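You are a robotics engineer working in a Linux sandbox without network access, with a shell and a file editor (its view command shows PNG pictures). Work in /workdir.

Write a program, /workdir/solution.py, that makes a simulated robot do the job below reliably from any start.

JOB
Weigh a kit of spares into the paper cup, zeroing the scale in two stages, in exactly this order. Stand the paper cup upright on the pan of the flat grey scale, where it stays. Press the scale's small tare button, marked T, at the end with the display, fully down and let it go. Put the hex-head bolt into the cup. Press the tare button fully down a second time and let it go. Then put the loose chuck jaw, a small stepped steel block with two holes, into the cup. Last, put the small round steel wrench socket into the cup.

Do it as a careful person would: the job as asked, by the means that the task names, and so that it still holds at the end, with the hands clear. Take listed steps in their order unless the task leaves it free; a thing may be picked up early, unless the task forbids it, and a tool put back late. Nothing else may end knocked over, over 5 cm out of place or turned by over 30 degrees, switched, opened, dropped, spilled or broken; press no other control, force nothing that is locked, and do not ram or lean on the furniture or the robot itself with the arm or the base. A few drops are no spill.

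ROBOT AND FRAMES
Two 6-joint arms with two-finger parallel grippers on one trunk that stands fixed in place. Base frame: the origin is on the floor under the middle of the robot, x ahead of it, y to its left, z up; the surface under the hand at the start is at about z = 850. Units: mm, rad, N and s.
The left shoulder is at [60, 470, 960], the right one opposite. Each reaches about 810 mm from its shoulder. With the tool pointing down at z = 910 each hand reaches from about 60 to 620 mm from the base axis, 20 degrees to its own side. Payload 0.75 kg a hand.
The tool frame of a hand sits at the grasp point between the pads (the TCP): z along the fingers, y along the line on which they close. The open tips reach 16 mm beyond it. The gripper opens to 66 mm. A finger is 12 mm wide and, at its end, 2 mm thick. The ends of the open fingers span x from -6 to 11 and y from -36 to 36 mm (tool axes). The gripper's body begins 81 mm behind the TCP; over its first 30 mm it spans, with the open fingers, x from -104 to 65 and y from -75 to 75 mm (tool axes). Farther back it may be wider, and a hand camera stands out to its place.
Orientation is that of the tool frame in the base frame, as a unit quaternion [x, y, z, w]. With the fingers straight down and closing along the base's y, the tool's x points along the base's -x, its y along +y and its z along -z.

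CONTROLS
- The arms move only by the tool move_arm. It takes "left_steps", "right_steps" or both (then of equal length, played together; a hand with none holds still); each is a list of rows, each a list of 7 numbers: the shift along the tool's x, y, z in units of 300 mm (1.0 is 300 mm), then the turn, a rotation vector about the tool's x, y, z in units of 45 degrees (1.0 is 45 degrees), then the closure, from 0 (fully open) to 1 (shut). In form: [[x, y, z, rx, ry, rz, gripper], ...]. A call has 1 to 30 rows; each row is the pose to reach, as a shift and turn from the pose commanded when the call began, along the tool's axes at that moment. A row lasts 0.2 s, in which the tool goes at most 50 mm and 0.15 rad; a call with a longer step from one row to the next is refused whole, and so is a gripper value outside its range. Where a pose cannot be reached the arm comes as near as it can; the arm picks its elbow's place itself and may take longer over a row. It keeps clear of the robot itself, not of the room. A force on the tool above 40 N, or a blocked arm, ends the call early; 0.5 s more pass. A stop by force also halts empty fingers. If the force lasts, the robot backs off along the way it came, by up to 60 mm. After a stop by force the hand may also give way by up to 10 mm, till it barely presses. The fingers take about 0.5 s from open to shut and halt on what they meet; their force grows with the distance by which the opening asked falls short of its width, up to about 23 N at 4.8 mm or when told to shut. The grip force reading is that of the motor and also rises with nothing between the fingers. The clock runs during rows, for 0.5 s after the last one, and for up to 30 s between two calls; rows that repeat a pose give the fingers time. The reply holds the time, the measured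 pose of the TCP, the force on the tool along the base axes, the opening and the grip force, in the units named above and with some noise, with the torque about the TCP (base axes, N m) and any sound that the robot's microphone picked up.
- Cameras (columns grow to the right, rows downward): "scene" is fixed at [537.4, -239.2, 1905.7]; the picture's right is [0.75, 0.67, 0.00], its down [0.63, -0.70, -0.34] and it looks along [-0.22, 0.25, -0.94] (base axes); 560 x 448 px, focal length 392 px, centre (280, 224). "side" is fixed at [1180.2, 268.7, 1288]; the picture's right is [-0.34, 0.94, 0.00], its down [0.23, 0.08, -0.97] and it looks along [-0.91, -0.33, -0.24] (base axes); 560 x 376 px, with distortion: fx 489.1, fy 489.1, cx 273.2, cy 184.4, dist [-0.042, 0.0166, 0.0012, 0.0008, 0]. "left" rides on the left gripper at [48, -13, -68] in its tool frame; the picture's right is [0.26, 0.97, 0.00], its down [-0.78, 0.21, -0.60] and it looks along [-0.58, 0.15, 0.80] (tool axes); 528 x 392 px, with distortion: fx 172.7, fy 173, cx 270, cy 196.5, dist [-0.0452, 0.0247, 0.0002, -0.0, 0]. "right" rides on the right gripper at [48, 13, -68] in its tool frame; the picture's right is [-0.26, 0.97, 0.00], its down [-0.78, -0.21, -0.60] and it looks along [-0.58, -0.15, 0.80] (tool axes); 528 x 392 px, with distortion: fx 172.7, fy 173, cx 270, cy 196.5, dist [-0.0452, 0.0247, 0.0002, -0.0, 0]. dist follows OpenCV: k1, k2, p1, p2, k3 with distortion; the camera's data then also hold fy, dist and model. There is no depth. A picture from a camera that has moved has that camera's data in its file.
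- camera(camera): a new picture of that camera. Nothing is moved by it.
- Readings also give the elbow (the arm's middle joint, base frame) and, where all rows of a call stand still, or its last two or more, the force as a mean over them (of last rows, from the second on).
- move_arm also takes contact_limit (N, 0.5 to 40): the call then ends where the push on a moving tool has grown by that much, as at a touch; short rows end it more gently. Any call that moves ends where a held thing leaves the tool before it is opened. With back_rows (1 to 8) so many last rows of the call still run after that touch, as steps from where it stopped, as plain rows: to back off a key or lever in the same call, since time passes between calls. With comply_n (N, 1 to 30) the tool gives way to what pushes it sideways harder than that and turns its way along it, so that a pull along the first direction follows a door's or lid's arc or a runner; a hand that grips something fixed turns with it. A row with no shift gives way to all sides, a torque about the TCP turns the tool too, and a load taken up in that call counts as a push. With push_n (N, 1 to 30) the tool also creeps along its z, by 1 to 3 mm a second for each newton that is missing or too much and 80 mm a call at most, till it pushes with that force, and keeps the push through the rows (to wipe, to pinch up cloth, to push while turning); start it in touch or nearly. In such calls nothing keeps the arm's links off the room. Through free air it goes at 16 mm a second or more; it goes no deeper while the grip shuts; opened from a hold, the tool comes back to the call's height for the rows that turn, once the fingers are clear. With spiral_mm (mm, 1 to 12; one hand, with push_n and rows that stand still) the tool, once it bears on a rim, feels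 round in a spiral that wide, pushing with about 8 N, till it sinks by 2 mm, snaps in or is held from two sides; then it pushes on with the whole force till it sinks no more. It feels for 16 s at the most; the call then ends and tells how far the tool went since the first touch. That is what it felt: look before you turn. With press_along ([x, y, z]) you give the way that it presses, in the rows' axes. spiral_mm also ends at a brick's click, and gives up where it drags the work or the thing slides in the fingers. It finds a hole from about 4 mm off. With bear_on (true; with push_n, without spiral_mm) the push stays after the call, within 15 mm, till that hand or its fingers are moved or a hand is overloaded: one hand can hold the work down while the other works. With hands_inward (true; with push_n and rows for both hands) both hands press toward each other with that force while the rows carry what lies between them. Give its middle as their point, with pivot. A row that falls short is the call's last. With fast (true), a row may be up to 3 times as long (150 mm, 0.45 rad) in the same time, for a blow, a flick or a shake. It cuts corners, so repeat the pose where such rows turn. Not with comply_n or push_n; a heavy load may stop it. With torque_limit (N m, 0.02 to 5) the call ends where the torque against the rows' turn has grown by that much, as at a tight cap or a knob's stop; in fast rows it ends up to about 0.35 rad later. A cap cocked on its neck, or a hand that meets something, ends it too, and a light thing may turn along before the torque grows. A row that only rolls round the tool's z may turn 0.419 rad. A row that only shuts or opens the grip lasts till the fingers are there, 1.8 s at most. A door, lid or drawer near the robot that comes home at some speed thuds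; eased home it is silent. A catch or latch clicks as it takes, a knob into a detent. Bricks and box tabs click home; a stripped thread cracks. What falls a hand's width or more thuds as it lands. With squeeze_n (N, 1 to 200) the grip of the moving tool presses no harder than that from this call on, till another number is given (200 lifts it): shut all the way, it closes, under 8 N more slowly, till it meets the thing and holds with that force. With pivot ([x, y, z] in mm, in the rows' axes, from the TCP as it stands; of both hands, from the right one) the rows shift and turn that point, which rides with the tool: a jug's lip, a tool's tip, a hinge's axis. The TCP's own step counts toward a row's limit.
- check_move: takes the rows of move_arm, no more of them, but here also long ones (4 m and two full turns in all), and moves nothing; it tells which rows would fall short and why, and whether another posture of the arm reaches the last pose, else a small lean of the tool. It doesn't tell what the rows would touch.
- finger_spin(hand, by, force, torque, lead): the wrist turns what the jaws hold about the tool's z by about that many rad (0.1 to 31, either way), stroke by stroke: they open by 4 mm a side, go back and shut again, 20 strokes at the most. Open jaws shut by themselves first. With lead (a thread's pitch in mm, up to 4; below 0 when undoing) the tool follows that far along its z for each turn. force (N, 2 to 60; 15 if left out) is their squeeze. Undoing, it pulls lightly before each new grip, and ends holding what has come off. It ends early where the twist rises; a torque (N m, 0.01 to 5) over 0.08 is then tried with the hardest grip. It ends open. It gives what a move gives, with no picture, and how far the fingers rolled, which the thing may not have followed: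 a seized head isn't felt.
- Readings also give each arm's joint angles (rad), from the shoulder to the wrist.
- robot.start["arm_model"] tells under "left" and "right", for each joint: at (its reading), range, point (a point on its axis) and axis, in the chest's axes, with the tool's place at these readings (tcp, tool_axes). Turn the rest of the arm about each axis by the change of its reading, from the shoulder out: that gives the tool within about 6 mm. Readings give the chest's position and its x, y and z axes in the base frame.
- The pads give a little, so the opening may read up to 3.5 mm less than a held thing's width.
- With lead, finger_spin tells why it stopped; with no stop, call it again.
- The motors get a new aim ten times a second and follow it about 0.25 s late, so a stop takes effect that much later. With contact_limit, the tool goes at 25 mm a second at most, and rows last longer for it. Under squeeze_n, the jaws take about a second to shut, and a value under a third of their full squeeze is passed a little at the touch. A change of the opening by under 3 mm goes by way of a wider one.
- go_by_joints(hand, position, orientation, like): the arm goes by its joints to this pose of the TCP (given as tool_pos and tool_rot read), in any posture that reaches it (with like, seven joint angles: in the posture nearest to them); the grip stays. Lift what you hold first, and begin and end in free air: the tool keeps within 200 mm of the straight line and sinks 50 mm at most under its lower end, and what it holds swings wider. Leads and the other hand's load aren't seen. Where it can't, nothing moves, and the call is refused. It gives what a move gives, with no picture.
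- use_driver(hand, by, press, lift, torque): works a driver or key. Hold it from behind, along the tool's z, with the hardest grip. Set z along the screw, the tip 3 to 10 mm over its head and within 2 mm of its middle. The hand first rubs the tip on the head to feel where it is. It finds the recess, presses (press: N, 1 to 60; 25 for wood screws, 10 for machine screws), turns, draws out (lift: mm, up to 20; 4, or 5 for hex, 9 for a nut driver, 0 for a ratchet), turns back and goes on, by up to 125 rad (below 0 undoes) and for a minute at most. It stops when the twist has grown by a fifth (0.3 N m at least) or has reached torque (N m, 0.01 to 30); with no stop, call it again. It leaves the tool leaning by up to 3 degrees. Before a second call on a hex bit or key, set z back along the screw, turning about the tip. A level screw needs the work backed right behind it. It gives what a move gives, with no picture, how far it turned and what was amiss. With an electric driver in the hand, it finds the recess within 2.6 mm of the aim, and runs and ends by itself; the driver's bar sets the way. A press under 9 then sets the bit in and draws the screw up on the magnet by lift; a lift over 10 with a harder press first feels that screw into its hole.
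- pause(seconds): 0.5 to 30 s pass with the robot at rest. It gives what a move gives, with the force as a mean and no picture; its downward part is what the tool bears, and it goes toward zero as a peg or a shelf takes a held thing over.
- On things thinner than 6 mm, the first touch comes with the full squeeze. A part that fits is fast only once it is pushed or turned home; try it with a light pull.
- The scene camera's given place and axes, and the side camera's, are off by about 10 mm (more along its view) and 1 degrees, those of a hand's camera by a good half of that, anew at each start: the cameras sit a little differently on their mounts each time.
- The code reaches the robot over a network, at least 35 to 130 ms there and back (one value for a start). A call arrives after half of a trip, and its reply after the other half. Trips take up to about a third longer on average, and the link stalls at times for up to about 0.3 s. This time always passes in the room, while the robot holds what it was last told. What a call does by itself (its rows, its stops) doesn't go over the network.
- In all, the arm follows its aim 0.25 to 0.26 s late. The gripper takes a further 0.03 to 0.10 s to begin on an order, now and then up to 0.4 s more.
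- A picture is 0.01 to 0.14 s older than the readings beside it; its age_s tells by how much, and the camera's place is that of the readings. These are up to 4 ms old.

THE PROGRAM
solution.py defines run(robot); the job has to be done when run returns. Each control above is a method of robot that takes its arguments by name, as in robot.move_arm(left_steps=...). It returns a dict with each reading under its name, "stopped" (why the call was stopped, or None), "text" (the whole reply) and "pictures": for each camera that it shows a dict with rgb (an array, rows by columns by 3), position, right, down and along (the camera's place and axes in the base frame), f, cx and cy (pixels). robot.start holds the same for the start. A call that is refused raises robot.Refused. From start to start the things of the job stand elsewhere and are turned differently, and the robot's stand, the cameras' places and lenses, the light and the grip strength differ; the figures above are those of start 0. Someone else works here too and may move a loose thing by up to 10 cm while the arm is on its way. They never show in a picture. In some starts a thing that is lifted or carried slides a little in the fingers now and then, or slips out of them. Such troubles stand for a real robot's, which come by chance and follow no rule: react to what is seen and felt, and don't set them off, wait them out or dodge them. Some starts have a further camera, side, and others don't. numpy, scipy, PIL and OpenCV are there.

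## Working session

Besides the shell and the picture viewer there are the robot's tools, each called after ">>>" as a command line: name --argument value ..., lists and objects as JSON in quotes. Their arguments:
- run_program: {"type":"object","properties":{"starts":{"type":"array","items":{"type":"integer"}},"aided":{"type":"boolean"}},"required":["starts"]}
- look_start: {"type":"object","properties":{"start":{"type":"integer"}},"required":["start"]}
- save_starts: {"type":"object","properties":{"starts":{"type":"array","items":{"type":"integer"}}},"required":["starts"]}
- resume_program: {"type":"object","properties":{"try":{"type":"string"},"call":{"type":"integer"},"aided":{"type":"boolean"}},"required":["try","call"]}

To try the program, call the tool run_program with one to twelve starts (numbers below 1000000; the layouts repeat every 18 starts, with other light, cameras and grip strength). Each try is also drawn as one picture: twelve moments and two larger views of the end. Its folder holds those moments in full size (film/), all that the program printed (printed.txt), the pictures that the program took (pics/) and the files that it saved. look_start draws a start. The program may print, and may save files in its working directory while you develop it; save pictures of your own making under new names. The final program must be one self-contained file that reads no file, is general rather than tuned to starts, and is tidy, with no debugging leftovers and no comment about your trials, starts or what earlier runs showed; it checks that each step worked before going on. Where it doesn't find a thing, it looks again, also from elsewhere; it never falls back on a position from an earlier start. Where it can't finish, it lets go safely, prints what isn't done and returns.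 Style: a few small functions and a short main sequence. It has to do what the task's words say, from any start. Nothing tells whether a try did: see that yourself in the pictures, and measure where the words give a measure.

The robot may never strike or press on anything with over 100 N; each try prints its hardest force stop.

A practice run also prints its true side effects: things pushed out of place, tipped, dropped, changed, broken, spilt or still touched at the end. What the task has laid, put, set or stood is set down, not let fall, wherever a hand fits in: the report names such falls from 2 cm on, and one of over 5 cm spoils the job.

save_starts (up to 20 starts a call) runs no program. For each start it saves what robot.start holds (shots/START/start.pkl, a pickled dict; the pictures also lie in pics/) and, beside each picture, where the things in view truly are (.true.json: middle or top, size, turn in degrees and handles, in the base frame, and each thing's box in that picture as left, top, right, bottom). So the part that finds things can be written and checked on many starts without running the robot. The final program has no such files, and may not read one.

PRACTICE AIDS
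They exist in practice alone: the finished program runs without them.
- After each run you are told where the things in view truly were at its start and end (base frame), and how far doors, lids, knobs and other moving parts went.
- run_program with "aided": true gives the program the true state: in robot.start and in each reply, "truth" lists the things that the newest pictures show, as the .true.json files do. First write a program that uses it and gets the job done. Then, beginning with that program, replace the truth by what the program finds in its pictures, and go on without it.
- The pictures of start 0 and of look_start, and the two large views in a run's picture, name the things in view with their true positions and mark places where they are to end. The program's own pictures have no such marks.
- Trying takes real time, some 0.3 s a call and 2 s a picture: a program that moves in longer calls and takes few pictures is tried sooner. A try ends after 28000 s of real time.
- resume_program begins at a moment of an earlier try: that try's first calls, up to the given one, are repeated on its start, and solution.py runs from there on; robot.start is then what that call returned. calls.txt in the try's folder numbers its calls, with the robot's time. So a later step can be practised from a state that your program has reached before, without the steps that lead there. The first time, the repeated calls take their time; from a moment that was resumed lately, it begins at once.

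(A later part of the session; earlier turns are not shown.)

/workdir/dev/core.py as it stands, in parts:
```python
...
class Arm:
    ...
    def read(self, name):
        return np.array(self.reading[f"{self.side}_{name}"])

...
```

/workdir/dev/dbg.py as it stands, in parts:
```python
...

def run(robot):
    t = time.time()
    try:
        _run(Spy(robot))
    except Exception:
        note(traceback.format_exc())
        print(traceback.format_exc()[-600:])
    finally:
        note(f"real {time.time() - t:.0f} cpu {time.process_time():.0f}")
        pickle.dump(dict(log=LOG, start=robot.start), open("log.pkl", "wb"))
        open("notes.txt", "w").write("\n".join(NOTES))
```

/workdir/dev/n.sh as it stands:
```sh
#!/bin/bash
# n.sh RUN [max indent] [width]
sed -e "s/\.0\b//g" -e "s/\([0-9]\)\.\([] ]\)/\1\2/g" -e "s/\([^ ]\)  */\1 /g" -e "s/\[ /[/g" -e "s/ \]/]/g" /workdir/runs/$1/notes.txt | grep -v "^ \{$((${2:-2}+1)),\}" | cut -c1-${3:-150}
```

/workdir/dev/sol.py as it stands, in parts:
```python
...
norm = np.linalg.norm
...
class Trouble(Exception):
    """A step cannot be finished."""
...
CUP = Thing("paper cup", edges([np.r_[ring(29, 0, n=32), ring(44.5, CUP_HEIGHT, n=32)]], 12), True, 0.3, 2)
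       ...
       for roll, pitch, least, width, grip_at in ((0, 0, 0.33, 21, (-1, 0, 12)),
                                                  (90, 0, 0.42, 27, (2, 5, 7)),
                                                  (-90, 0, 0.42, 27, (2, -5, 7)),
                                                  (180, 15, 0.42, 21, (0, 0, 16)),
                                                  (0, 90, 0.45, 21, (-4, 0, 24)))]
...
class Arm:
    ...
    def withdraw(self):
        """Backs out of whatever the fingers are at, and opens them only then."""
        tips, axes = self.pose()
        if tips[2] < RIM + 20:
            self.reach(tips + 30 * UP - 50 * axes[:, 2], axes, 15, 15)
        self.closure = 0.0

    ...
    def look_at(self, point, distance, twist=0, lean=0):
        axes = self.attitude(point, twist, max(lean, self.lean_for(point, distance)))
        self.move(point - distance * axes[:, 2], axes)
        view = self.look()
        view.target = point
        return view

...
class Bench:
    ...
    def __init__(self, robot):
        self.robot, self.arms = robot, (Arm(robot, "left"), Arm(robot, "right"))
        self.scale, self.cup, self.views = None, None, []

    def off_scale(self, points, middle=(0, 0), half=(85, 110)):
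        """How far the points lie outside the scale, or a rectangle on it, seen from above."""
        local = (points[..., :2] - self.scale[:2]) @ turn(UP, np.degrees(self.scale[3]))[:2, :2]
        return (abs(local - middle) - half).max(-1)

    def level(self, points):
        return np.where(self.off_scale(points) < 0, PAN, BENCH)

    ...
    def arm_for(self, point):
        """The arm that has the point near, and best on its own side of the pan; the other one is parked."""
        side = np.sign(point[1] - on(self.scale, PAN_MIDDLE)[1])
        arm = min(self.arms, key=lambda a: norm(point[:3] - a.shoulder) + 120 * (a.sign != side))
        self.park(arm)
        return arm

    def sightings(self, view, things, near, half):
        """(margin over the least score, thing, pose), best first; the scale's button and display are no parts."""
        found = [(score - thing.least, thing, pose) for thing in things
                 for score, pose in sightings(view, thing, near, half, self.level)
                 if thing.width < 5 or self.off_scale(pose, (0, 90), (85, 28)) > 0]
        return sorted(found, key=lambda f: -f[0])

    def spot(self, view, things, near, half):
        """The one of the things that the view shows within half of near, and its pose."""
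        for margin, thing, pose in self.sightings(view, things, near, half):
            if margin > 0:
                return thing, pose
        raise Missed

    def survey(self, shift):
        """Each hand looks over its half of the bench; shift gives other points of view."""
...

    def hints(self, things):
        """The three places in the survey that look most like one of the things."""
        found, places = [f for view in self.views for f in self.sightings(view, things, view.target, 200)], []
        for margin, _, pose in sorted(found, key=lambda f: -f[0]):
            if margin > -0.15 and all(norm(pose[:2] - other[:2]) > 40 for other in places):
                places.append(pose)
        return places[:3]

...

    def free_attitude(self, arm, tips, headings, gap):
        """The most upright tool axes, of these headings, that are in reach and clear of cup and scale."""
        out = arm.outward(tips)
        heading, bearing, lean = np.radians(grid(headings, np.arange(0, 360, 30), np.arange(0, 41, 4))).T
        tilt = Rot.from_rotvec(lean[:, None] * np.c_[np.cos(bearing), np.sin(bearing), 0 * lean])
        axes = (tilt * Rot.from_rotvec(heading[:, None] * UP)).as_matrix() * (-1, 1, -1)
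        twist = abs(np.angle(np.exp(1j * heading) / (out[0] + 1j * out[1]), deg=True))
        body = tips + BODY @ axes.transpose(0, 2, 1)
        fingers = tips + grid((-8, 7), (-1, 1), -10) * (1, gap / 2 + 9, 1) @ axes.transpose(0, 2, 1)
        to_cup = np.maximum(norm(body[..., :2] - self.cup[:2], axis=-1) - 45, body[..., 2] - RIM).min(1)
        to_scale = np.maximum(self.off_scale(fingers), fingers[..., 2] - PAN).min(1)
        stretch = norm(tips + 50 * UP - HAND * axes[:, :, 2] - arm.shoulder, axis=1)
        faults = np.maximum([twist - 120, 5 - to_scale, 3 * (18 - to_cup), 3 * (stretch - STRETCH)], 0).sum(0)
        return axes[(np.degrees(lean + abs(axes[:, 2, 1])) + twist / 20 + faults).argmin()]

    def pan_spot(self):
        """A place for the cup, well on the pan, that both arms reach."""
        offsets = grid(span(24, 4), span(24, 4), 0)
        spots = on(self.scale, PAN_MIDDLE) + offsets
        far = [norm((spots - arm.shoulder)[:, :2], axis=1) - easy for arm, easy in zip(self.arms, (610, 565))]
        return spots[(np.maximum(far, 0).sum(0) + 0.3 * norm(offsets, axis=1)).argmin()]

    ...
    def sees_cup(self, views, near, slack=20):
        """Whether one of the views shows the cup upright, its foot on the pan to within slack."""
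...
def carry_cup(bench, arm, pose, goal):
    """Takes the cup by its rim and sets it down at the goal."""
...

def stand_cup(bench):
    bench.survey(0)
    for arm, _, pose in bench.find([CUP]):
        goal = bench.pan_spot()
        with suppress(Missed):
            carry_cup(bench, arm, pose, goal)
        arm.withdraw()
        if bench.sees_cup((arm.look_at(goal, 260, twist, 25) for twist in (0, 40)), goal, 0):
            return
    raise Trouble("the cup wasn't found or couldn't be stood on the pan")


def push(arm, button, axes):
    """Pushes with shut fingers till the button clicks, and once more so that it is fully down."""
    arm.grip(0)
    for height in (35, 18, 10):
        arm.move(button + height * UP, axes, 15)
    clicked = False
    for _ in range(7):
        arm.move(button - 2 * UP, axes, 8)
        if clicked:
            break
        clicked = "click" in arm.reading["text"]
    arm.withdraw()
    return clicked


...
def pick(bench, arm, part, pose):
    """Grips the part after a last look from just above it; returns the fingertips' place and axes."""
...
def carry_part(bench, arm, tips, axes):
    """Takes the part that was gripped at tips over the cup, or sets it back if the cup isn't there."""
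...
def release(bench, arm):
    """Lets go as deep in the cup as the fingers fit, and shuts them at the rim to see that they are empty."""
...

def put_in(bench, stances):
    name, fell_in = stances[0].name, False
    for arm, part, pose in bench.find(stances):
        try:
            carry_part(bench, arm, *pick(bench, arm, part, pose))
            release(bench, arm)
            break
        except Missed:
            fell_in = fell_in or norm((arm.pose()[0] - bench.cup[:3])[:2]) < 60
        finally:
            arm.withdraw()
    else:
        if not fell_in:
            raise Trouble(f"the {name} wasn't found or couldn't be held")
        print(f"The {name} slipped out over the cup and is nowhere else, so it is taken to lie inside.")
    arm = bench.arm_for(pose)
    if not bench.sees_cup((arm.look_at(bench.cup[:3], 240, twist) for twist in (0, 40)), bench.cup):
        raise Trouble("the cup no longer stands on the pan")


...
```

```bash
cd /workdir && python3 dev/s.py 011
```

```text
011_start29 S:.74 SURVEY 0 23:.60 24:.55 g1.8 FAKESLIP paper cup MISSED in carry_cup #86 <cup 415,268,887 t82> 25:none(F.03[349. 52.]) 26:none(F-.01[353. -34.]) 27:none(F.07[295. 40.]) 28:none(F.07[421. 8.]) 29:none(F.14[363. -62.]) SURVEY 0 42:none(F.23[654. -409.]) 43:none(F.06[363. 30.]) 44:none(F.09[402. -46.]) SURVEY 1 57:none(F.17[679. -238.]) 58:-.06(F.13[404. 349.]) 59:none(F.18[65. -402.]) SURVEY -1 72:none(F.14[333. 138.]) real 527 cpu 83 

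011_start30 S:.62 SURVEY 0 23:.54 24:.49 g3.2 FAKESLIP paper cup MISSED in carry_cup #86 <cup 345,215,906 t0> 25:none(F.08[305. -2.]) 26:none(F.03[304. 58.]) 27:none(F.04[396. 341.]) 28:none(F.20[567. 335.]) 29:none(F.23[617. -40.]) SURVEY 0 42:.51 43:.50 g2.4 <cup 350,19,924 t0> 44:.60 STAN| panel0.81[2 -1 2] g0.0 click PRES| 46:.53(F.29[421. -6.]) 47:.64 g8.4 FAKESLIP bolt ! #194 ['heard: thud']#194 MISSED in carry_part #194 <olt 531,-112,857 t60> 48:.35(F.31[42. -58.]) 49:none(F.08[278. -75.]) 50:none(F.21[469. 422.]) SURVEY 0 63:.57 64:.59 g8.4 <olt 349,15,1028 t70> 65:.57 g0.0 !reach#271 <olt 351,17,891 t60> 66:.46 PUT_| panel0.67[1 -1 5] g0.0 click PRES| 68:.46 69:.52 g20.2 FAKESLIP chuck jaw ! #305 ['heard: thud']#305 MISSED in carry_part #305 <cup 349,21,924 t0> <olt 350,20,891 t61> <jaw 350,24,913 t1> 70:none(F.16[237. -157.]) 70[1]:none(F.33[269. -244.]) 70[2]:none(F.35[269. -246.]) 70[3]:none(F.10[208. -153.]) 70[4]:none(F.34[269. -243.]) 71:none(F.11[224. -222.]) 71[1]:none(F.32[285. -364.]) 71[2]:none(F.49[269. -367.]) 71[3]:none(F.14[268. -333.]) 71[4]:none(F.34[285. -372.]) 72[2]:none(F.15[285. -37.]) MISSED in pick #315 73:none(F-.03[251. -40.]) 73[1]:none(F.07[267. -355.]) 73[2]:none(F.08[256. -354.]) 73[3]:none(F-.08[253. -393.]) 73[4]:none(F.29[362. -252.]) SURVEY 0 86:none(F.27[349. 149.]) 86[1]:none(F.26[253. 402.]) 86[2]:none(F.26[291. 408.]) 86[3]:none(F.20[345. 153.]) 86[4]:none(F.19[29. 40.]) 87:-.08(F.04[356. 56.]) 87[1]:none(F.31[34. -52.]) 87[2]:none(F.34[336. -65.]) 87[3]:-.18(F.18[362. -52.]) 87[4]:none(F.32[327. -67.]) 88:none(F.25[33. -225.]) 88[1]:none(F.41[269. -342.]) 88[2]:none(F.42[269. -343.]) 88[3]:none(F.18[267. -329.]) 88[4]:none(F.40[269. -346.]) 89[2]:none(F.13[286. -359.]) MISSED in pick #370 90:none(F-.03[252. -395.]) 90[1]:none(F.17[283.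 -471.]) 90[2]:none(F.07[287. -233.]) 90[3]:none(F-.07[282. -462.]) 90[4]:none(F-.02[25. -452.]) SURVEY 1 103:none(F.13[116. 479.]) 103[1]:none(F.24[132. 507.]) 103[2]:none(F.28[118. 479.]) 103[3]:none(F.07[92. 43.]) 103[4]:none(F.30[118. 487.]) 104:.09(F.20[355. 51.]) 104[1]:.15(F.35[403. -68.]) 104[2]:.15(F.36[416. -53.]) 104[3]:.03(F.08[358. 6.]) 104[4]:.02(F.31[391. -68.]) 105:none(F.11[-2. 50.]) 105[1]:none(F.28[112. 483.]) 105[2]:none(F.20[107. 481.]) 105[3]:none(F.13[-27. 50.]) 105[4]:none(F.22[123. 487.]) SURVEY -1 118:-.14(F-.02[259. -48.]) 118[1]:none(F.19[249. -19.]) 118[2]:none(F.26[414. -55.]) 118[3]:-.10(F.14[367. -53.]) 118[4]:.00(F.21[365. 53.]) 119:none(F.14[214. -245.]) 119[1]:none(F.24[256. -37.]) 119[2]:none(F.26[267. -368.]) 119[3]:none(F.08[214. -244.]) 119[4]:none(F.17[256. -365.]) 120:none(F.05[428. 479.]) 120[1]:none(F.22[393. 478.]) 120[2]:none(F.23[292. 49.]) 120[3]:none(F.05[292. 446.]) 120[4]:none(F.07[269. 29.]) 121:.45 PUT_| 122:.77 123:.69 g23.6 FAKESLIP socket ! #492 ['heard: thud']#492 MISSED in carry_part #492 <ket 335,28,925 t116> 124:none(F.21[214. -217.]) 124[1]:none(F.29[27. -333.]) 125:none(F.25[659. -266.]) 125[1]:none(F.24[712. -268.]) 126:none(F.20[634. -177.]) 126[1]:none(F.25[726. -302.]) SURVEY 0 139:none(F.20[654. 422.]) 139[1]:none(F.22[579. 379.]) 140:none(F.21[524. 425.]) 140[1]:none(F.30[414. 476.]) 141:none(F.19[526. 569.]) 141[1]:none(F.33[397. 462.]) SURVEY 1 SURVEY -1 166:none(F.29[656. -262.]) 166[1]:none(F.26[631. -16.]) 167:.48 PUT_| real 2187 cpu 829 

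011_start43 S:.67 SURVEY 0 23:.54 24:.49 g3.5 FAKESLIP paper cup MISSED in carry_cup #86 <cup 359,52,926 t5> 25:none(F.02[343. -35.]) 26:none(F.05[345. -41.]) 27:.16(F.19[372. 31.]) 28:none(F.25[664. -48.]) 29:none(F.07[587. 26.]) SURVEY 0 42:.43 43:.30 g4.2 <cup 388,-36,924 t0> 44:.66 STAN| panel0.82[1 2 4] g0.0 click PRES| 46:.63 47:.56 g8.6 FAKESLIP bolt ! #197 ['heard: thud']#197 MISSED in carry_part #197 <cup 390,-39,924 t0> <olt 390,-39,890 t29> 48:none(F.20[345. -141.]) 49:none(F.14[271. 419.]) 50:.07(F.00[36. 1.]) SURVEY 0 63:none(F.11[226. 444.]) 64:none(F.30[336. 425.]) 65:-.08(F-.05[365. -33.]) SURVEY 1 78:none(F.18[497. 339.]) 79:.20 80:none(F.08[221. -385.]) SURVEY -1 93:.12(F.19[501. 201.]) 94:.03(F.07[491. -22.]) 95:none(F.15[497. 211.]) 96:.45 PUT_| panel0.83[1 1 4] g0.0 click PRES| 98:.62 99:.47 g20.2 FAKESLIP chuck jaw ! #385 ['heard: thud']#385 MISSED in carry_part #385 <cup 396,-40,924 t0> <olt 395,-39,889 t23> <jaw 404,-47,908 t30> 100:none(F-.03[385. -174.]) 100[1]:none(F-.03[495. -355.]) 100[2]:none(F-.02[241. -173.]) 100[3]:none(F-.00[494. -34.]) 100[4]:none(F-.02[469. -339.]) 101:none(F.11[398. 66.]) 101[1]:none(F.33[395. 72.]) 101[2]:none(F.19[388. 75.]) 101[3]:none(F.08[381. 59.]) 101[4]:none(F.19[383. 75.]) 102:none(F.17[586. 313.]) 102[1]:none(F.42[583. 31.]) 102[2]:none(F.38[588. 31.]) 102[3]:none(F.12[584. 335.]) 102[4]:none(F.14[57. 29.]) 103[1]:none(F.05[592. 305.]) MISSED in pick #399 104:none(F.17[516. 283.]) 104[1]:none(F.26[502. 437.]) 104[2]:none(F.22[515. 328.]) 104[3]:none(F.10[513. 328.]) 104[4]:none(F.26[499. 283.]) SURVEY 0 117:none(F.07[112. 465.]) 117[1]:none(F.19[113. 468.]) 117[2]:none(F.25[165. 568.]) 117[3]:none(F.11[112. 464.]) 117[4]:none(F.21[164. 57.]) 118:-.11(F.10[38. -132.]) 118[1]:-.00(F.30[373. -134.]) 118[2]:none(F.28[385.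 -134.]) 118[3]:-.18(F.20[386. -133.]) 118[4]:.02(F.22[337. -149.]) 119:none(F.14[33. 432.]) 119[1]:none(F.40[327. 43.]) 119[2]:none(F.37[333. 431.]) 119[3]:none(F.24[329. 432.]) 119[4]:none(F.34[32. 432.]) SURVEY 1 132:none(F.12[107. 468.]) 132[1]:none(F.25[-84. 497.]) 132[2]:none(F.24[-85. 497.]) 132[3]:none(F.11[105. 469.]) 132[4]:none(F.32[133. 48.]) 133:none(F.11[274. 412.]) 133[1]:none(F.35[273. 413.]) 133[2]:none(F.36[269. 413.]) 133[3]:none(F.09[279. 411.]) 133[4]:none(F.36[263. 415.]) 134:none(F.13[542. 375.]) 134[1]:none(F.17[503. 347.]) 134[2]:none(F.20[502. 342.]) 134[3]:none(F.02[505. 27.]) 134[4]:none(F.12[499. 331.]) SURVEY -1 147:-.05(F.19[40. -133.]) 147[1]:none(F.36[365. -133.]) 147[2]:none(F.33[401. -134.]) 147[3]:-.20(F.26[369. -133.]) 147[4]:none(F.39[362. -149.]) 148:none(F-.08[209. 18.]) 148[1]:none(F.32[168. 148.]) 148[2]:none(F.27[168. 156.]) 148[3]:none(F.02[209. 167.]) 148[4]:none(F.27[216. 197.]) 149:-.12(F.11[338. -132.]) 149[1]:none(F.22[324. -82.]) 149[2]:none(F.24[324. -119.]) 149[3]:-.16(F.05[326. -117.]) 149[4]:-.09(F.11[308. -63.]) 150:.67 PUT_| 151:.66 152:.63 !F40#567 g27.9 <ket 397,-48,1044 t7> 153:.48 FAKESLIP socket ! #573 ['heard: thud']#573 MISSED in release #573 <ket 403,-56,928 t30> 154:none(F.04[219. -425.]) 154[1]:none(F.09[237. -483.]) SURVEY 0 SURVEY 1 179:none(F.18[528. -544.]) 179[1]:none(F.24[653. -49.]) SURVEY -1 192:none(F.16[351. -131.]) 192[1]:none(F.31[348. -133.]) 193:.45 PUT_| real 2475 cpu 905 
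```

```bash
cd /workdir/dev && python3 - <<'E'
s=open('sol.py').read()
def rep(a,b):
    global s
    assert s.count(a)==1,(s.count(a),a)
    s=s.replace(a,b)
def between(a,b,new):
    global s
    i=s.index(a); j=s.index(b,i) if b else len(s)
    s=s[:i]+new+s[j:]
rep('''        self.scale, self.cup, self.views = None, None, []
''','''        self.scale = self.cup = None  # poses; the cup's once it stands on the pan
        self.views, self.failures = [], []
''')
between('    def sightings(self, view','    def spot(self','''    def plausible(self, thing, pose):
        """Not so where gripping has failed thrice, or for a part on the scale's button and display."""
        failures = sum(name == thing.name and norm(pose[:2] - place[:2]) < 15 for name, place in self.failures)
        return failures < 3 and (thing is CUP or self.off_scale(pose, (0, 90), (85, 28)) > 0)

    def sightings(self, view, things, near, half):
        """(margin over the least score, thing, pose), best first."""
        found = [(score - thing.least, thing, pose) for thing in things
                 for score, pose in sightings(view, thing, near, half, self.level) if self.plausible(thing, pose)]
        return sorted(found, key=lambda f: -f[0])

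''')
between('    def hints(self','    def free_attitude','''    def hints(self, things, near):
        """The three places in the survey that look most like one of the things, if given within 25 cm of near."""
        def close(point, limit):
            return near is None or norm(point[:2] - near[:2]) < limit

        found = [f for view in self.views if close(view.target, 330) for f in self.sightings(view, things, view.target, 200)]
        places = []
        for margin, _, pose in sorted(found, key=lambda f: -f[0]):
            if margin > -0.15 and close(pose, 250) and all(norm(pose[:2] - other[:2]) > 40 for other in places):
                places.append(pose)
        return places[:3]

    def look_round(self, things, place, twists=(0, 60, -60)):
        """An arm and the thing and pose that it has just seen within 13 cm of the place, or None."""
        arm, place = self.arm_for(place), np.r_[place[:2], self.level(place)]
        for twist in twists:
            view = arm.look_at(place, 260, twist, 25) if things[0] is CUP else arm.look_at(place, 190, twist)
            with suppress(Missed):
                return arm, *self.spot(view, things, place, 130)

    def search(self, things, near=None):
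        """The same, at the places that the last survey suggests, and then new surveys."""
        for shift in (0, 1, -1, None):
            for place in self.hints(things, near):
                if found := self.look_round(things, place, (0,)):
                    return found
            if shift is not None:
                self.survey(shift)
        raise Trouble(f"the {things[0].name} wasn't found")

''')
between('def stand_cup(bench)','def push(','''def stand_cup(bench):
    bench.survey(0)
    found = bench.search([CUP])
    for _ in range(6):
        arm, _, pose = found
        goal = bench.pan_spot()
        try:
            carry_cup(bench, arm, pose, goal)
        except Missed:
            bench.failures.append((CUP.name, pose))
        last = arm.pose()[0]
        arm.withdraw()
        if norm((last - goal)[:2]) < 100 and bench.sees_cup((arm.look_at(goal, 260, t, 25) for t in (0, 40)), goal, 0):
            return
        found = bench.look_round([CUP], last) or bench.search([CUP])
    raise Trouble("the cup couldn't be stood on the pan")


''')
between('def put_in(bench','def run(robot)','''def bring(bench, stances):
    """Takes the part into the cup; if it is moved away or falls, it is looked for again."""
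    name, things, near = stances[0].name, stances[:1], None
    found = bench.search(things)
    for _ in range(8):
        arm, part, pose = found
        try:
            grip = pick(bench, arm, part, pose)
            things, near = stances, pose
            carry_part(bench, arm, *grip)
            return release(bench, arm)
        except Missed:
            bench.failures.append((name, pose))
            last = arm.pose()[0]
        finally:
            arm.withdraw()
        found = bench.look_round(things, last)
        if not found and norm((last - bench.cup[:3])[:2]) < 50:
            return print(f"The {name} slipped out over the cup and isn't beside it, so it is taken to lie inside.")
        found = found or bench.search(things, None if near is None else last)
    raise Trouble(f"the {name} couldn't be held")


def put_in(bench, stances):
    bring(bench, stances)
    arm = min(bench.arms, key=lambda a: norm(a.pose()[0] - bench.cup[:3]))
    if not bench.sees_cup((arm.look_at(bench.cup[:3], 240, twist) for twist in (0, 40)), bench.cup):
        raise Trouble("the cup no longer stands on the pan")


''')
rep('(90, 0, 0.42, 27','(90, 0, 0.45, 27')
rep('(-90, 0, 0.42, 27','(-90, 0, 0.45, 27')
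rep('(180, 15, 0.42,','(180, 15, 0.38,')
open('sol.py','w').write(s)
E
cat sol.py dbg.py > ../solution.py; cd .. && python3 -c "import solution" && echo ok; dev/n.sh 011_start43 4 | grep -B7 -A3 '#567 stopped' | cut -c1-120
```

```text
ok
    r to [248 -356 915] err [-2.8 -2.4 -0.6] [-0.1 -0.2 -0.9] F [0 0 7] gap 65.8 t 1061.1 #560
  see 152 socket h20 HIT 0.63 [0.1 -1.1 -0] 77
    plan lean 0 side 0
    r to [248 -357 900] err [0.5 0.3 0.1] [0.1 0.1 -0.1] F [-0 2 8] gap 42.9 t 1063.9 #563
    r to [248 -357 885] err [1.1 0.2 0.6] [-0 0.1 -0] F [2 0 8] gap 42.9 t 1064.8 #564
    r to [248 -357 870] err [-0.3 -0.1 -0.1] [0 0 -0] F [1 0 9] gap 42.9 t 1065.8 #565
    r to [248 -357 860] err [-0.1 0 0.3] [0 -0 -0] F [1 -1 14] gap 42.9 t 1066.5 #566
  !! #567 stopped in row 2 (right hand): the force on the tool passed its limit at 40 N (the readings are from after the
  grip 0 -> 27.9 #567
PICK #567
    r to [248 -357 920] err [-1.7 -2.3 -5.6] [-0.5 1 0.6] F [1 0 -11] gap 19.4 t 1068.7 #568
```

>>> run_program --starts '[31,32,33,34,35,36,37,38,47]' --aided true

```text
start 31: the program ran to its end; ended at 372 s after 217 calls; force stops 0; side effects: none; picture: runs/012_start31/film.png
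truly, at the start (base frame, mm): paper cup middle [382.0, 317.0, 906.0], turned -7.0 degrees; parts scale pan top [426.0, 32.0, 868.0], turned -180.0 degrees; parts scale tare button middle [371.0, 136.0, 869.0], slid to -0.0 (shut 0.0, open 2.0); bolt middle [419.0, -115.0, 859.0], turned -155.0 degrees; spare chuck jaw middle [451.0, -183.0, 868.0], turned 80.0 degrees; socket middle [384.0, -208.0, 864.0], turned 142.0 degrees; parts scale middle [426.0, 50.0, 859.0], turned -180.0 degrees; hex key middle [576.0, -500.0, 852.0], turned -78.0 degrees; pin gauge middle [591.0, -626.0, 893.0], turned -90.0 degrees; pin gauge middle [591.0, -658.0, 893.0], turned -90.0 degrees
truly, at the end (base frame, mm): paper cup middle [404.0, 8.0, 924.0], turned -28.0 degrees; parts scale pan top [426.0, 32.0, 868.0], turned -180.0 degrees; parts scale tare button middle [371.0, 136.0, 869.0], slid to -0.0 (shut 0.0, open 2.0); bolt middle [404.0, 8.0, 889.0], turned -121.0 degrees; spare chuck jaw middle [403.0, 8.0, 912.0], turned 56.0 degrees; socket middle [400.0, 3.0, 932.0], turned 178.0 degrees; raw casting middle [591.0, 477.0, 898.0], turned -87.0 degrees; hex key middle [576.0, -500.0, 852.0], turned -78.0 degrees
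truly, parts that move: parts scale tare button slides from 0 (shut) to 2 (open) mm: -0 at the start, -0 to 2 on the way, -0 at the end; left table drawer slides from 0 (shut) to 320 (open) mm: 0 at the start, 0 to 0 on the way, 0 at the end; right table drawer slides from 0 (shut) to 320 (open) mm: 0 at the start, 0 to 0 on the way, 0 at the end

start 32: the program ran to its end; ended at 367 s after 220 calls; force stops 0; side effects: none; picture: runs/012_start32/film.png
truly, at the start (base frame, mm): paper cup middle [324.0, 192.0, 906.0], turned 176.0 degrees; parts scale pan top [400.0, -28.0, 868.0], turned 180.0 degrees; parts scale tare button middle [345.0, 76.0, 869.0], slid to -0.0 (shut 0.0, open 2.0); bolt middle [501.0, -247.0, 859.0], turned -18.0 degrees; spare chuck jaw middle [319.0, -284.0, 868.0], turned 169.0 degrees; socket middle [385.0, -331.0, 864.0], turned -2.0 degrees; parts scale middle [400.0, -10.0, 859.0], turned 180.0 degrees; raw casting middle [565.0, 417.0, 898.0], turned -87.0 degrees; red-marked casting middle [564.0, 554.0, 898.0], turned -92.0 degrees
truly, at the end (base frame, mm): paper cup middle [399.0, -32.0, 924.0], turned 177.0 degrees; parts scale pan top [400.0, -28.0, 868.0], turned -180.0 degrees; parts scale tare button middle [345.0, 76.0, 869.0], slid to -0.0 (shut 0.0, open 2.0); bolt middle [401.0, -33.0, 890.0], turned 51.0 degrees; spare chuck jaw middle [389.0, -25.0, 911.0], turned -112.0 degrees; socket middle [412.0, -40.0, 913.0], turned 52.0 degrees; raw casting middle [565.0, 417.0, 898.0], turned -87.0 degrees; red-marked casting middle [564.0, 554.0, 898.0], turned -92.0 degrees; hex key middle [550.0, -560.0, 852.0], turned -78.0 degrees
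truly, parts that move: parts scale tare button slides from 0 (shut) to 2 (open) mm: -0 at the start, -0 to 2 on the way, -0 at the end; left table drawer slides from 0 (shut) to 320 (open) mm: 0 at the start, 0 to 0 on the way, 0 at the end; right table drawer slides from 0 (shut) to 320 (open) mm: 0 at the start, 0 to 0 on the way, 0 at the end; left machine door slides from 0 (shut) to 555 (open) mm: 555 at the start, 555 to 555 on the way, 555 at the end

start 33: the program ran to its end; ended at 379 s after 214 calls; force stops 0; side effects: none; picture: runs/012_start33/film.png
truly, at the start (base frame, mm): paper cup middle [356.0, 209.0, 906.0], turned -45.0 degrees; parts scale pan top [382.0, -18.0, 868.0], turned 180.0 degrees; parts scale tare button middle [327.0, 86.0, 869.0], slid to -0.0 (shut 0.0, open 2.0); bolt middle [530.0, -106.0, 859.0], turned 88.0 degrees; spare chuck jaw middle [342.0, -230.0, 868.0], turned 69.0 degrees; socket middle [452.0, -320.0, 864.0], turned 130.0 degrees; parts scale middle [382.0, 0.0, 859.0], turned 180.0 degrees
truly, at the end (base frame, mm): paper cup middle [385.0, -13.0, 924.0], turned -53.0 degrees; parts scale pan top [382.0, -18.0, 868.0], turned 180.0 degrees; parts scale tare button middle [327.0, 86.0, 869.0], slid to -0.0 (shut 0.0, open 2.0); bolt middle [386.0, -13.0, 891.0], turned 61.0 degrees; spare chuck jaw middle [374.0, -6.0, 912.0], turned 42.0 degrees; socket middle [396.0, -24.0, 909.0], turned -140.0 degrees; raw casting middle [547.0, 427.0, 898.0], turned -87.0 degrees; hex key middle [532.0, -550.0, 852.0], turned -78.0 degrees
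truly, parts that move: parts scale tare button slides from 0 (shut) to 2 (open) mm: -0 at the start, -0 to 2 on the way, -0 at the end; left table drawer slides from 0 (shut) to 320 (open) mm: 0 at the start, 0 to 0 on the way, 0 at the end; right table drawer slides from 0 (shut) to 320 (open) mm: 0 at the start, 0 to 0 on the way, 0 at the end

start 34: the program ran to its end; ended at 373 s after 219 calls; force stops 0; side effects: none; picture: runs/012_start34/film.png
truly, at the start (base frame, mm): paper cup middle [377.0, 196.0, 906.0], turned 158.0 degrees; parts scale pan top [367.0, -68.0, 868.0], turned 180.0 degrees; parts scale tare button middle [312.0, 36.0, 869.0], slid to -0.0 (shut 0.0, open 2.0); bolt middle [442.0, -217.0, 859.0], turned 168.0 degrees; spare chuck jaw middle [330.0, -260.0, 868.0], turned -40.0 degrees; socket middle [461.0, -267.0, 864.0], turned 44.0 degrees; parts scale middle [367.0, -50.0, 859.0], turned 180.0 degrees; parts tray middle [604.0, 125.0, 867.0], turned -90.0 degrees; left table drawer middle [432.0, 90.0, 726.0], slid to 0.0 (shut 0.0, open 320.0)
truly, at the end (base frame, mm): paper cup middle [365.0, -68.0, 924.0], turned 146.0 degrees; parts scale pan top [367.0, -68.0, 868.0], turned 180.0 degrees; parts scale tare button middle [312.0, 36.0, 869.0], slid to -0.0 (shut 0.0, open 2.0); bolt middle [364.0, -67.0, 892.0], turned -131.0 degrees; spare chuck jaw middle [355.0, -64.0, 911.0], turned 53.0 degrees; socket middle [376.0, -79.0, 914.0], turned 46.0 degrees; raw casting middle [532.0, 377.0, 898.0], turned -87.0 degrees; red-marked casting middle [531.0, 514.0, 898.0], turned -92.0 degrees; hex key middle [517.0, -600.0, 852.0], turned -78.0 degrees
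truly, parts that move: parts scale tare button slides from 0 (shut) to 2 (open) mm: -0 at the start, -0 to 2 on the way, -0 at the end; left table drawer slides from 0 (shut) to 320 (open) mm: 0 at the start, 0 to 0 on the way, 0 at the end; right table drawer slides from 0 (shut) to 320 (open) mm: 0 at the start, 0 to 0 on the way, 0 at the end

start 35: the program ran to its end; ended at 358 s after 225 calls; force stops 0; side effects: none; picture: runs/012_start35/film.png
truly, at the start (base frame, mm): paper cup middle [330.0, 203.0, 906.0], turned -28.0 degrees; parts scale pan top [375.0, -18.0, 868.0], turned 180.0 degrees; parts scale tare button middle [320.0, 86.0, 869.0], slid to -0.0 (shut 0.0, open 2.0); bolt middle [479.0, -306.0, 859.0], turned 19.0 degrees; spare chuck jaw middle [312.0, -182.0, 868.0], turned 144.0 degrees; socket middle [305.0, -324.0, 864.0], turned 141.0 degrees; raw casting middle [540.0, 427.0, 898.0], turned -87.0 degrees; parts scale middle [375.0, 0.0, 859.0], turned 180.0 degrees; red-marked casting middle [539.0, 564.0, 898.0], turned -92.0 degrees; parts tray middle [612.0, 495.0, 867.0], turned -90.0 degrees
truly, at the end (base frame, mm): paper cup middle [380.0, -19.0, 924.0], turned -31.0 degrees; parts scale pan top [375.0, -18.0, 868.0], turned 180.0 degrees; parts scale tare button middle [320.0, 86.0, 869.0], slid to -0.0 (shut 0.0, open 2.0); bolt middle [380.0, -20.0, 892.0], turned 54.0 degrees; spare chuck jaw middle [390.0, -25.0, 912.0], turned -130.0 degrees; socket middle [368.0, -9.0, 913.0], turned -138.0 degrees; raw casting middle [540.0, 427.0, 898.0], turned -87.0 degrees; red-marked casting middle [539.0, 564.0, 898.0], turned -92.0 degrees; hex key middle [525.0, -550.0, 852.0], turned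 -78.0 degrees
truly, parts that move: parts scale tare button slides from 0 (shut) to 2 (open) mm: -0 at the start, -0 to 2 on the way, -0 at the end; left table drawer slides from 0 (shut) to 320 (open) mm: 0 at the start, 0 to 0 on the way, 0 at the end; right table drawer slides from 0 (shut) to 320 (open) mm: 0 at the start, 0 to 0 on the way, 0 at the end

start 36: the program ran to its end; ended at 369 s after 227 calls; force stops 0; side effects: none; picture: runs/012_start36/film.png
truly, at the start (base frame, mm): paper cup middle [423.0, 288.0, 906.0], turned -170.0 degrees; parts scale pan top [416.0, -18.0, 868.0], turned 180.0 degrees; parts scale tare button middle [361.0, 86.0, 869.0], slid to -0.0 (shut 0.0, open 2.0); bolt middle [542.0, -310.0, 859.0], turned -40.0 degrees; spare chuck jaw middle [479.0, -144.0, 868.0], turned -12.0 degrees; socket middle [444.0, -303.0, 864.0], turned 167.0 degrees; parts scale middle [416.0, 0.0, 859.0], turned 180.0 degrees
truly, at the end (base frame, mm): paper cup middle [395.0, -34.0, 924.0], turned 172.0 degrees; parts scale pan top [416.0, -18.0, 868.0], turned 180.0 degrees; parts scale tare button middle [361.0, 86.0, 869.0], slid to -0.0 (shut 0.0, open 2.0); bolt middle [397.0, -34.0, 890.0], turned 47.0 degrees; spare chuck jaw middle [383.0, -31.0, 910.0], turned 66.0 degrees; socket middle [409.0, -39.0, 905.0], turned -120.0 degrees; raw casting middle [581.0, 427.0, 898.0], turned -87.0 degrees; red-marked casting middle [580.0, 564.0, 898.0], turned -92.0 degrees
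truly, parts that move: parts scale tare button slides from 0 (shut) to 2 (open) mm: -0 at the start, -0 to 2 on the way, -0 at the end; left table drawer slides from 0 (shut) to 320 (open) mm: 0 at the start, 0 to 0 on the way, 0 at the end; right table drawer slides from 0 (shut) to 320 (open) mm: 0 at the start, 0 to 0 on the way, 0 at the end

start 37: the program ran to its end; ended at 356 s after 215 calls; force stops 0; side effects: none; picture: runs/012_start37/film.png
truly, at the start (base frame, mm): paper cup middle [377.0, 388.0, 906.0], turned 155.0 degrees; parts scale pan top [366.0, 82.0, 868.0], turned -180.0 degrees; parts scale tare button middle [311.0, 186.0, 869.0], slid to -0.0 (shut 0.0, open 2.0); bolt middle [392.0, -229.0, 859.0], turned -112.0 degrees; spare chuck jaw middle [311.0, -76.0, 868.0], turned -3.0 degrees; socket middle [446.0, -47.0, 864.0], turned -108.0 degrees; parts scale middle [366.0, 100.0, 859.0], turned -180.0 degrees; pin gauge middle [531.0, -576.0, 893.0], turned -90.0 degrees; hex key middle [516.0, -450.0, 852.0], turned -78.0 degrees; pin gauge middle [531.0, -608.0, 893.0], turned -90.0 degrees; pin gauge middle [531.0, -640.0, 893.0], turned -90.0 degrees; pin gauge middle [531.0, -672.0, 893.0], turned -90.0 degrees; pin gauge block middle [531.0, -640.0, 865.0], turned -90.0 degrees; parts tray middle [603.0, 275.0, 867.0], turned -90.0 degrees; raw casting middle [531.0, 527.0, 898.0], turned -87.0 degrees; pin gauge middle [531.0, -704.0, 893.0], turned -90.0 degrees
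truly, at the end (base frame, mm): paper cup middle [342.0, 53.0, 924.0], turned 123.0 degrees; parts scale pan top [366.0, 82.0, 868.0], turned 180.0 degrees; parts scale tare button middle [311.0, 186.0, 869.0], slid to -0.0 (shut 0.0, open 2.0); bolt middle [343.0, 52.0, 889.0], turned -119.0 degrees; spare chuck jaw middle [338.0, 49.0, 912.0], turned 62.0 degrees; socket middle [332.0, 39.0, 930.0], turned -128.0 degrees; raw casting middle [531.0, 527.0, 898.0], turned -87.0 degrees; hex key middle [516.0, -450.0, 852.0], turned -78.0 degrees; pin gauge middle [531.0, -576.0, 893.0], turned -90.0 degrees; pin gauge middle [531.0, -608.0, 893.0], turned -90.0 degrees; red-marked casting middle [530.0, 664.0, 898.0], turned -92.0 degrees
truly, parts that move: parts scale tare button slides from 0 (shut) to 2 (open) mm: -0 at the start, -0 to 2 on the way, -0 at the end; left table drawer slides from 0 (shut) to 320 (open) mm: 0 at the start, 0 to 0 on the way, 0 at the end; right table drawer slides from 0 (shut) to 320 (open) mm: 0 at the start, 0 to 0 on the way, 0 at the end

start 38: the program ran to its end; ended at 387 s after 259 calls; force stops 0; side effects: none; picture: runs/012_start38/film.png
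truly, at the start (base frame, mm): paper cup middle [378.0, 148.0, 906.0], turned 12.0 degrees; parts scale pan top [450.0, -157.0, 868.0], turned 180.0 degrees; parts scale tare button middle [395.0, -53.0, 869.0], slid to -0.0 (shut 0.0, open 2.0); bolt middle [447.0, -325.0, 859.0], turned -156.0 degrees; spare chuck jaw middle [323.0, -260.0, 868.0], turned -104.0 degrees; socket middle [371.0, -335.0, 864.0], turned -131.0 degrees; parts scale middle [450.0, -139.0, 859.0], turned 180.0 degrees; red-marked casting middle [614.0, 425.0, 898.0], turned -92.0 degrees; raw casting middle [615.0, 288.0, 898.0], turned -87.0 degrees
truly, at the end (base frame, mm): paper cup middle [378.0, 148.0, 906.0], turned 12.0 degrees; parts scale pan top [450.0, -157.0, 868.0], turned 180.0 degrees; parts scale tare button middle [395.0, -53.0, 869.0], slid to -0.0 (shut 0.0, open 2.0); bolt middle [447.0, -325.0, 859.0], turned -156.0 degrees; spare chuck jaw middle [323.0, -260.0, 868.0], turned -104.0 degrees; socket middle [371.0, -335.0, 864.0], turned -131.0 degrees; red-marked casting middle [614.0, 425.0, 898.0], turned -92.0 degrees
truly, parts that move: parts scale tare button slides from 0 (shut) to 2 (open) mm: -0 at the start, -0 to -0 on the way, -0 at the end; left table drawer slides from 0 (shut) to 320 (open) mm: 0 at the start, 0 to 0 on the way, 0 at the end; right table drawer slides from 0 (shut) to 320 (open) mm: 0 at the start, 0 to 0 on the way, 0 at the end; air valve lever turns from 90 (shut) to 0 (open) degrees: 0 at the start, 0 to 0 on the way, 0 at the end
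Stopped: the paper cup wasn't found. Not done: stand the cup on the pan, tare, put in the bolt, tare again, put in the chuck jaw, put in the socket.

start 47: the program ran to its end; ended at 506 s after 333 calls; force stops 0; side effects: none; picture: runs/012_start47/film.png
truly, at the start (base frame, mm): paper cup middle [419.0, 337.0, 906.0], turned 52.0 degrees; parts scale pan top [414.0, 32.0, 868.0], turned -180.0 degrees; parts scale tare button middle [359.0, 136.0, 869.0], slid to -0.0 (shut 0.0, open 2.0); bolt middle [502.0, -127.0, 859.0], turned 165.0 degrees; spare chuck jaw middle [380.0, -156.0, 868.0], turned 68.0 degrees; socket middle [293.0, -75.0, 864.0], turned 173.0 degrees; parts scale middle [414.0, 50.0, 859.0], turned -180.0 degrees; left table drawer middle [432.0, 190.0, 726.0], slid to 0.0 (shut 0.0, open 320.0)
truly, at the end (base frame, mm): paper cup middle [391.0, 3.0, 924.0], turned 26.0 degrees; parts scale pan top [414.0, 32.0, 868.0], turned 180.0 degrees; parts scale tare button middle [359.0, 136.0, 869.0], slid to -0.0 (shut 0.0, open 2.0); bolt middle [390.0, 3.0, 889.0], turned -132.0 degrees; spare chuck jaw middle [387.0, -1.0, 913.0], turned 58.0 degrees; socket middle [293.0, -75.0, 864.0], turned 173.0 degrees; raw casting middle [579.0, 477.0, 898.0], turned -87.0 degrees; hex key middle [564.0, -500.0, 852.0], turned -78.0 degrees
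truly, parts that move: parts scale tare button slides from 0 (shut) to 2 (open) mm: -0 at the start, -0 to 2 on the way, -0 at the end; left table drawer slides from 0 (shut) to 320 (open) mm: 0 at the start, 0 to 0 on the way, 0 at the end; right table drawer slides from 0 (shut) to 320 (open) mm: 0 at the start, 0 to 0 on the way, 0 at the end
Stopped: the socket wasn't found. Not done: put in the socket.
```

```bash
cd /workdir && python3 dev/s.py 012
```

```text
012_start31 S:.51 SURVEY 0 23:.58 24:.51 g2.1 <cup 404,11,924 t0> 25:.58 STAN| panel0.78[-1 -4 3] g0.0 click PRES| 27:.57 28:.55 g8.3 <olt 401,8,1028 t12> 29:.51 g0.0 !reach#137 <cup 404,8,924 t0> <olt 403,9,892 t6> 30:.48 PUT_| panel0.80[-1 -3 2] g0.0 click PRES| 32:.70 33:.70 g20.3 <jaw 406,6,1039 t20> 34:.47 g0.0 !reach#185 <olt 404,8,889 t3> <jaw 403,8,912 t9> 35:.47 PUT_| 36:.80 37:.67 g22.1 <ket 403,5,1033 t21> 38:.51 g0.0 <ket 400,3,932 t9> 39:.42 PUT_| real 869 cpu 148 

012_start32 S:.58 SURVEY 0 23:.55 24:.58 g2.2 <cup 401,-28,924 t0> 25:.61 STAN| panel0.81[1 -2 5] g0.0 click PRES| 27:.66 28:.60 g8.4 <olt 403,-35,1036 t17> 29:.61 g0.0 !reach#137 !reach#138 <cup 398,-28,924 t0> <olt 400,-30,890 t36> 30:.22(F.21[359. -104.]) 30:none(F.21[325. -104.]) 31:none(F.56[312. -122.]) PUT_| panel0.84[-87 -93 3] g0.0 click PRES| 33:none(F.62[239. -381.]) 34:none(F.46[238. -378.]) g20.2 <jaw 397,-37,1037 t15> 35:none(F.59[309. -121.]) g0.0 !reach#186 <jaw 392,-29,912 t18> 36:none(F.54[311. -124.]) PUT_| 37:none(F.84[303. -425.]) 38:none(F.67[306. -424.]) g22.7 <ket 398,-38,1034 t13> 39:none(F.53[309. -122.]) g0.0 !reach#216 <jaw 389,-25,911 t20> <ket 412,-40,913 t82> 40:none(F.50[315. -122.]) PUT_| real 870 cpu 151 

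012_start33 S:.53 SURVEY 0 23:.58 24:.53 g2.5 <cup 384,-17,924 t0> 25:.66 STAN| panel0.81[2 -1 1] g0.0 click PRES| 27:.59 28:.63 g8.7 <olt 385,-16,1030 t4> 29:.65 g0.0 !reach#136 <olt 385,-15,891 t8> 30:.54 PUT_| panel0.82[2 -2 2] g0.0 click PRES| 32:.69 33:.66 g20.4 <jaw 386,-16,1039 t14> 34:.54 g0.0 !reach#181 <jaw 375,-6,912 t21> 35:.59 PUT_| 36:.81 37:.64 g24.4 <ket 383,-14,1033 t15> 38:.19(F.18[358. -18.]) 38:.18(F.53[362. -3.]) g0.0 !reach#210 <jaw 374,-6,912 t16> <ket 396,-24,909 t90> 39:.54(F.60[365. -28.]) PUT_| real 878 cpu 162 

012_start34 S:.61 SURVEY 0 23:.54 24:.45 g3.1 <cup 369,-64,924 t0> 25:.63 STAN| panel0.81[-1 0 3] g0.0 click PRES| 27:.44 28:.55 g8.5 <olt 367,-73,1031 t1> 29:.59 g0.0 <olt 368,-66,893 t8> 30:.46 PUT_| panel0.83[-1 0 3] g0.0 click PRES| 32:.59 33:.67 g20.2 <jaw 365,-69,1033 t1> 34:.59 g0.0 <cup 365,-68,924 t0> <olt 364,-67,892 t7> <jaw 355,-64,911 t22> 35:.46 PUT_| 36:.81 37:.52 g25.0 <ket 364,-71,1029 t0> 38:.51 g0.0 <ket 376,-79,914 t91> 39:.51 PUT_| real 878 cpu 153 

012_start35 S:.46 SURVEY 0 23:.50 24:.45 g1.8 <cup 377,-19,924 t0> 25:.62 STAN| panel0.85[1 -2 4] g0.0 click PRES| 27:.60 <olt 512,-233,859 t0> 28:none MISSED in pick #116 29:.58 30:.61 g8.4 <olt 376,-23,1034 t9> 31:.58 g0.0 !reach#145 <cup 379,-17,924 t0> <olt 379,-18,892 t6> 32:.46 PUT_| panel0.81[1 0 3] g0.0 click PRES| 34:.50 35:.47 g20.3 <jaw 376,-19,1035 t11> 36:.59 g0.0 !reach#191 !reach#192 !reach#193 <olt 381,-20,892 t7> <jaw 390,-25,913 t21> 37:.47 PUT_| 38:.76 39:.59 g20.6 <ket 376,-20,1045 t14> 40:.56 g0.0 !reach#221 <ket 368,-9,913 t87> 41:.50 PUT_| real 799 cpu 135 

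012_start36 S:.59 SURVEY 0 23:.59 24:.44 g2.7 <cup 401,-32,924 t0> 25:.62 STAN| panel0.85[2 -3 2] g0.0 click PRES| 27:.68 28:.57 g8.3 <olt 400,-34,1038 t12> 29:.44 g0.0 !reach#135 <olt 402,-34,893 t10> 30:.45 PUT_| panel0.84[1 -3 5] g0.0 click PRES| 32:.66 <jaw 420,-181,868 t0> 33:none MISSED in pick #161 34:.65 35:.48 g20.2 <jaw 398,-31,1037 t13> 36:.39 g0.0 !reach#191 <cup 395,-34,924 t0> <olt 396,-34,890 t19> <jaw 383,-31,910 t13> 37:.42 PUT_| 38:.79 39:.64 g23.7 <ket 396,-33,1034 t12> 40:.45 g0.0 !reach#221 !reach#222 !reach#223 <ket 409,-39,905 t86> 41:.42 PUT_| real 815 cpu 135 

012_start37 S:.42 SURVEY 0 23:.61 24:.57 g2.2 <cup 345,58,924 t0> 25:.69 STAN| panel0.85[1 -2 3] g0.0 click PRES| 27:.54 28:.51 g8.4 <olt 342,50,1035 t21> 29:.53 g0.0 <cup 343,55,924 t0> <olt 344,54,890 t18> 30:.44 PUT_| panel0.86[1 -2 4] g0.0 click PRES| 32:.56 33:.53 g20.2 <jaw 343,58,1037 t22> 34:.54 g0.0 !reach#181 <jaw 338,49,912 t26> 35:.47 PUT_| 36:.77 !reach#188 37:.70 g20.5 <ket 343,55,1040 t20> 38:.59 g0.0 <ket 332,39,930 t27> 39:.48 PUT_| real 837 cpu 138 

012_start38 S:.36(F.27[617. -211.]) SURVEY 0 23:.55 24:.25 MISSED in carry_cup #79 25:.46 26:.20 MISSED in carry_cup #86 27:.45 28:.23 MISSED in carry_cup #93 29:.48 30:.54 31:.50 32:.52 33:none(F-.01[308. -26.]) 34:none(F.12[454. -216.]) SURVEY 0 47:.54 48:none(F.14[453. -218.]) 49:none(F.05[319. 194.]) SURVEY 1 62:.43 63:none(F.05[383. -251.]) 64:none(F-.00[459. 442.]) SURVEY -1 77:none(F.23[724. -408.]) 78:none(F-.01[607. 305.]) 79:.51 real 747 cpu 101 

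012_start47 S:.76 SURVEY 0 23:.65 24:.63 g2.0 <cup 393,8,924 t0> 25:.69 STAN| panel0.85[-2 -3 2] g0.0 click PRES| 27:.45 !reach#114 28:.64 g8.6 <olt 390,6,1035 t17> 29:.51 g0.0 !reach#140 !reach#141 !reach#142 <cup 392,5,924 t0> <olt 392,5,890 t24> 30:.33 PUT_| panel0.83[-2 -4 4] g0.0 click PRES| 32:.64 33:.63 g20.3 <jaw 392,8,1040 t14> 34:.44 g0.0 !reach#190 !reach#191 !reach#192 <olt 390,3,889 t27> <jaw 387,-1,913 t28> 35:.38 PUT_| 36:.25 37:none(F.16[455. 482.]) SURVEY 0 50:.27(F.18[207. -99.]) SURVEY 1 63:.39 SURVEY -1 76:.15(F.18[206. -104.]) 77:none(F.12[375. -57.]) 78:none(F.11[709. -277.]) real 1017 cpu 158 
```

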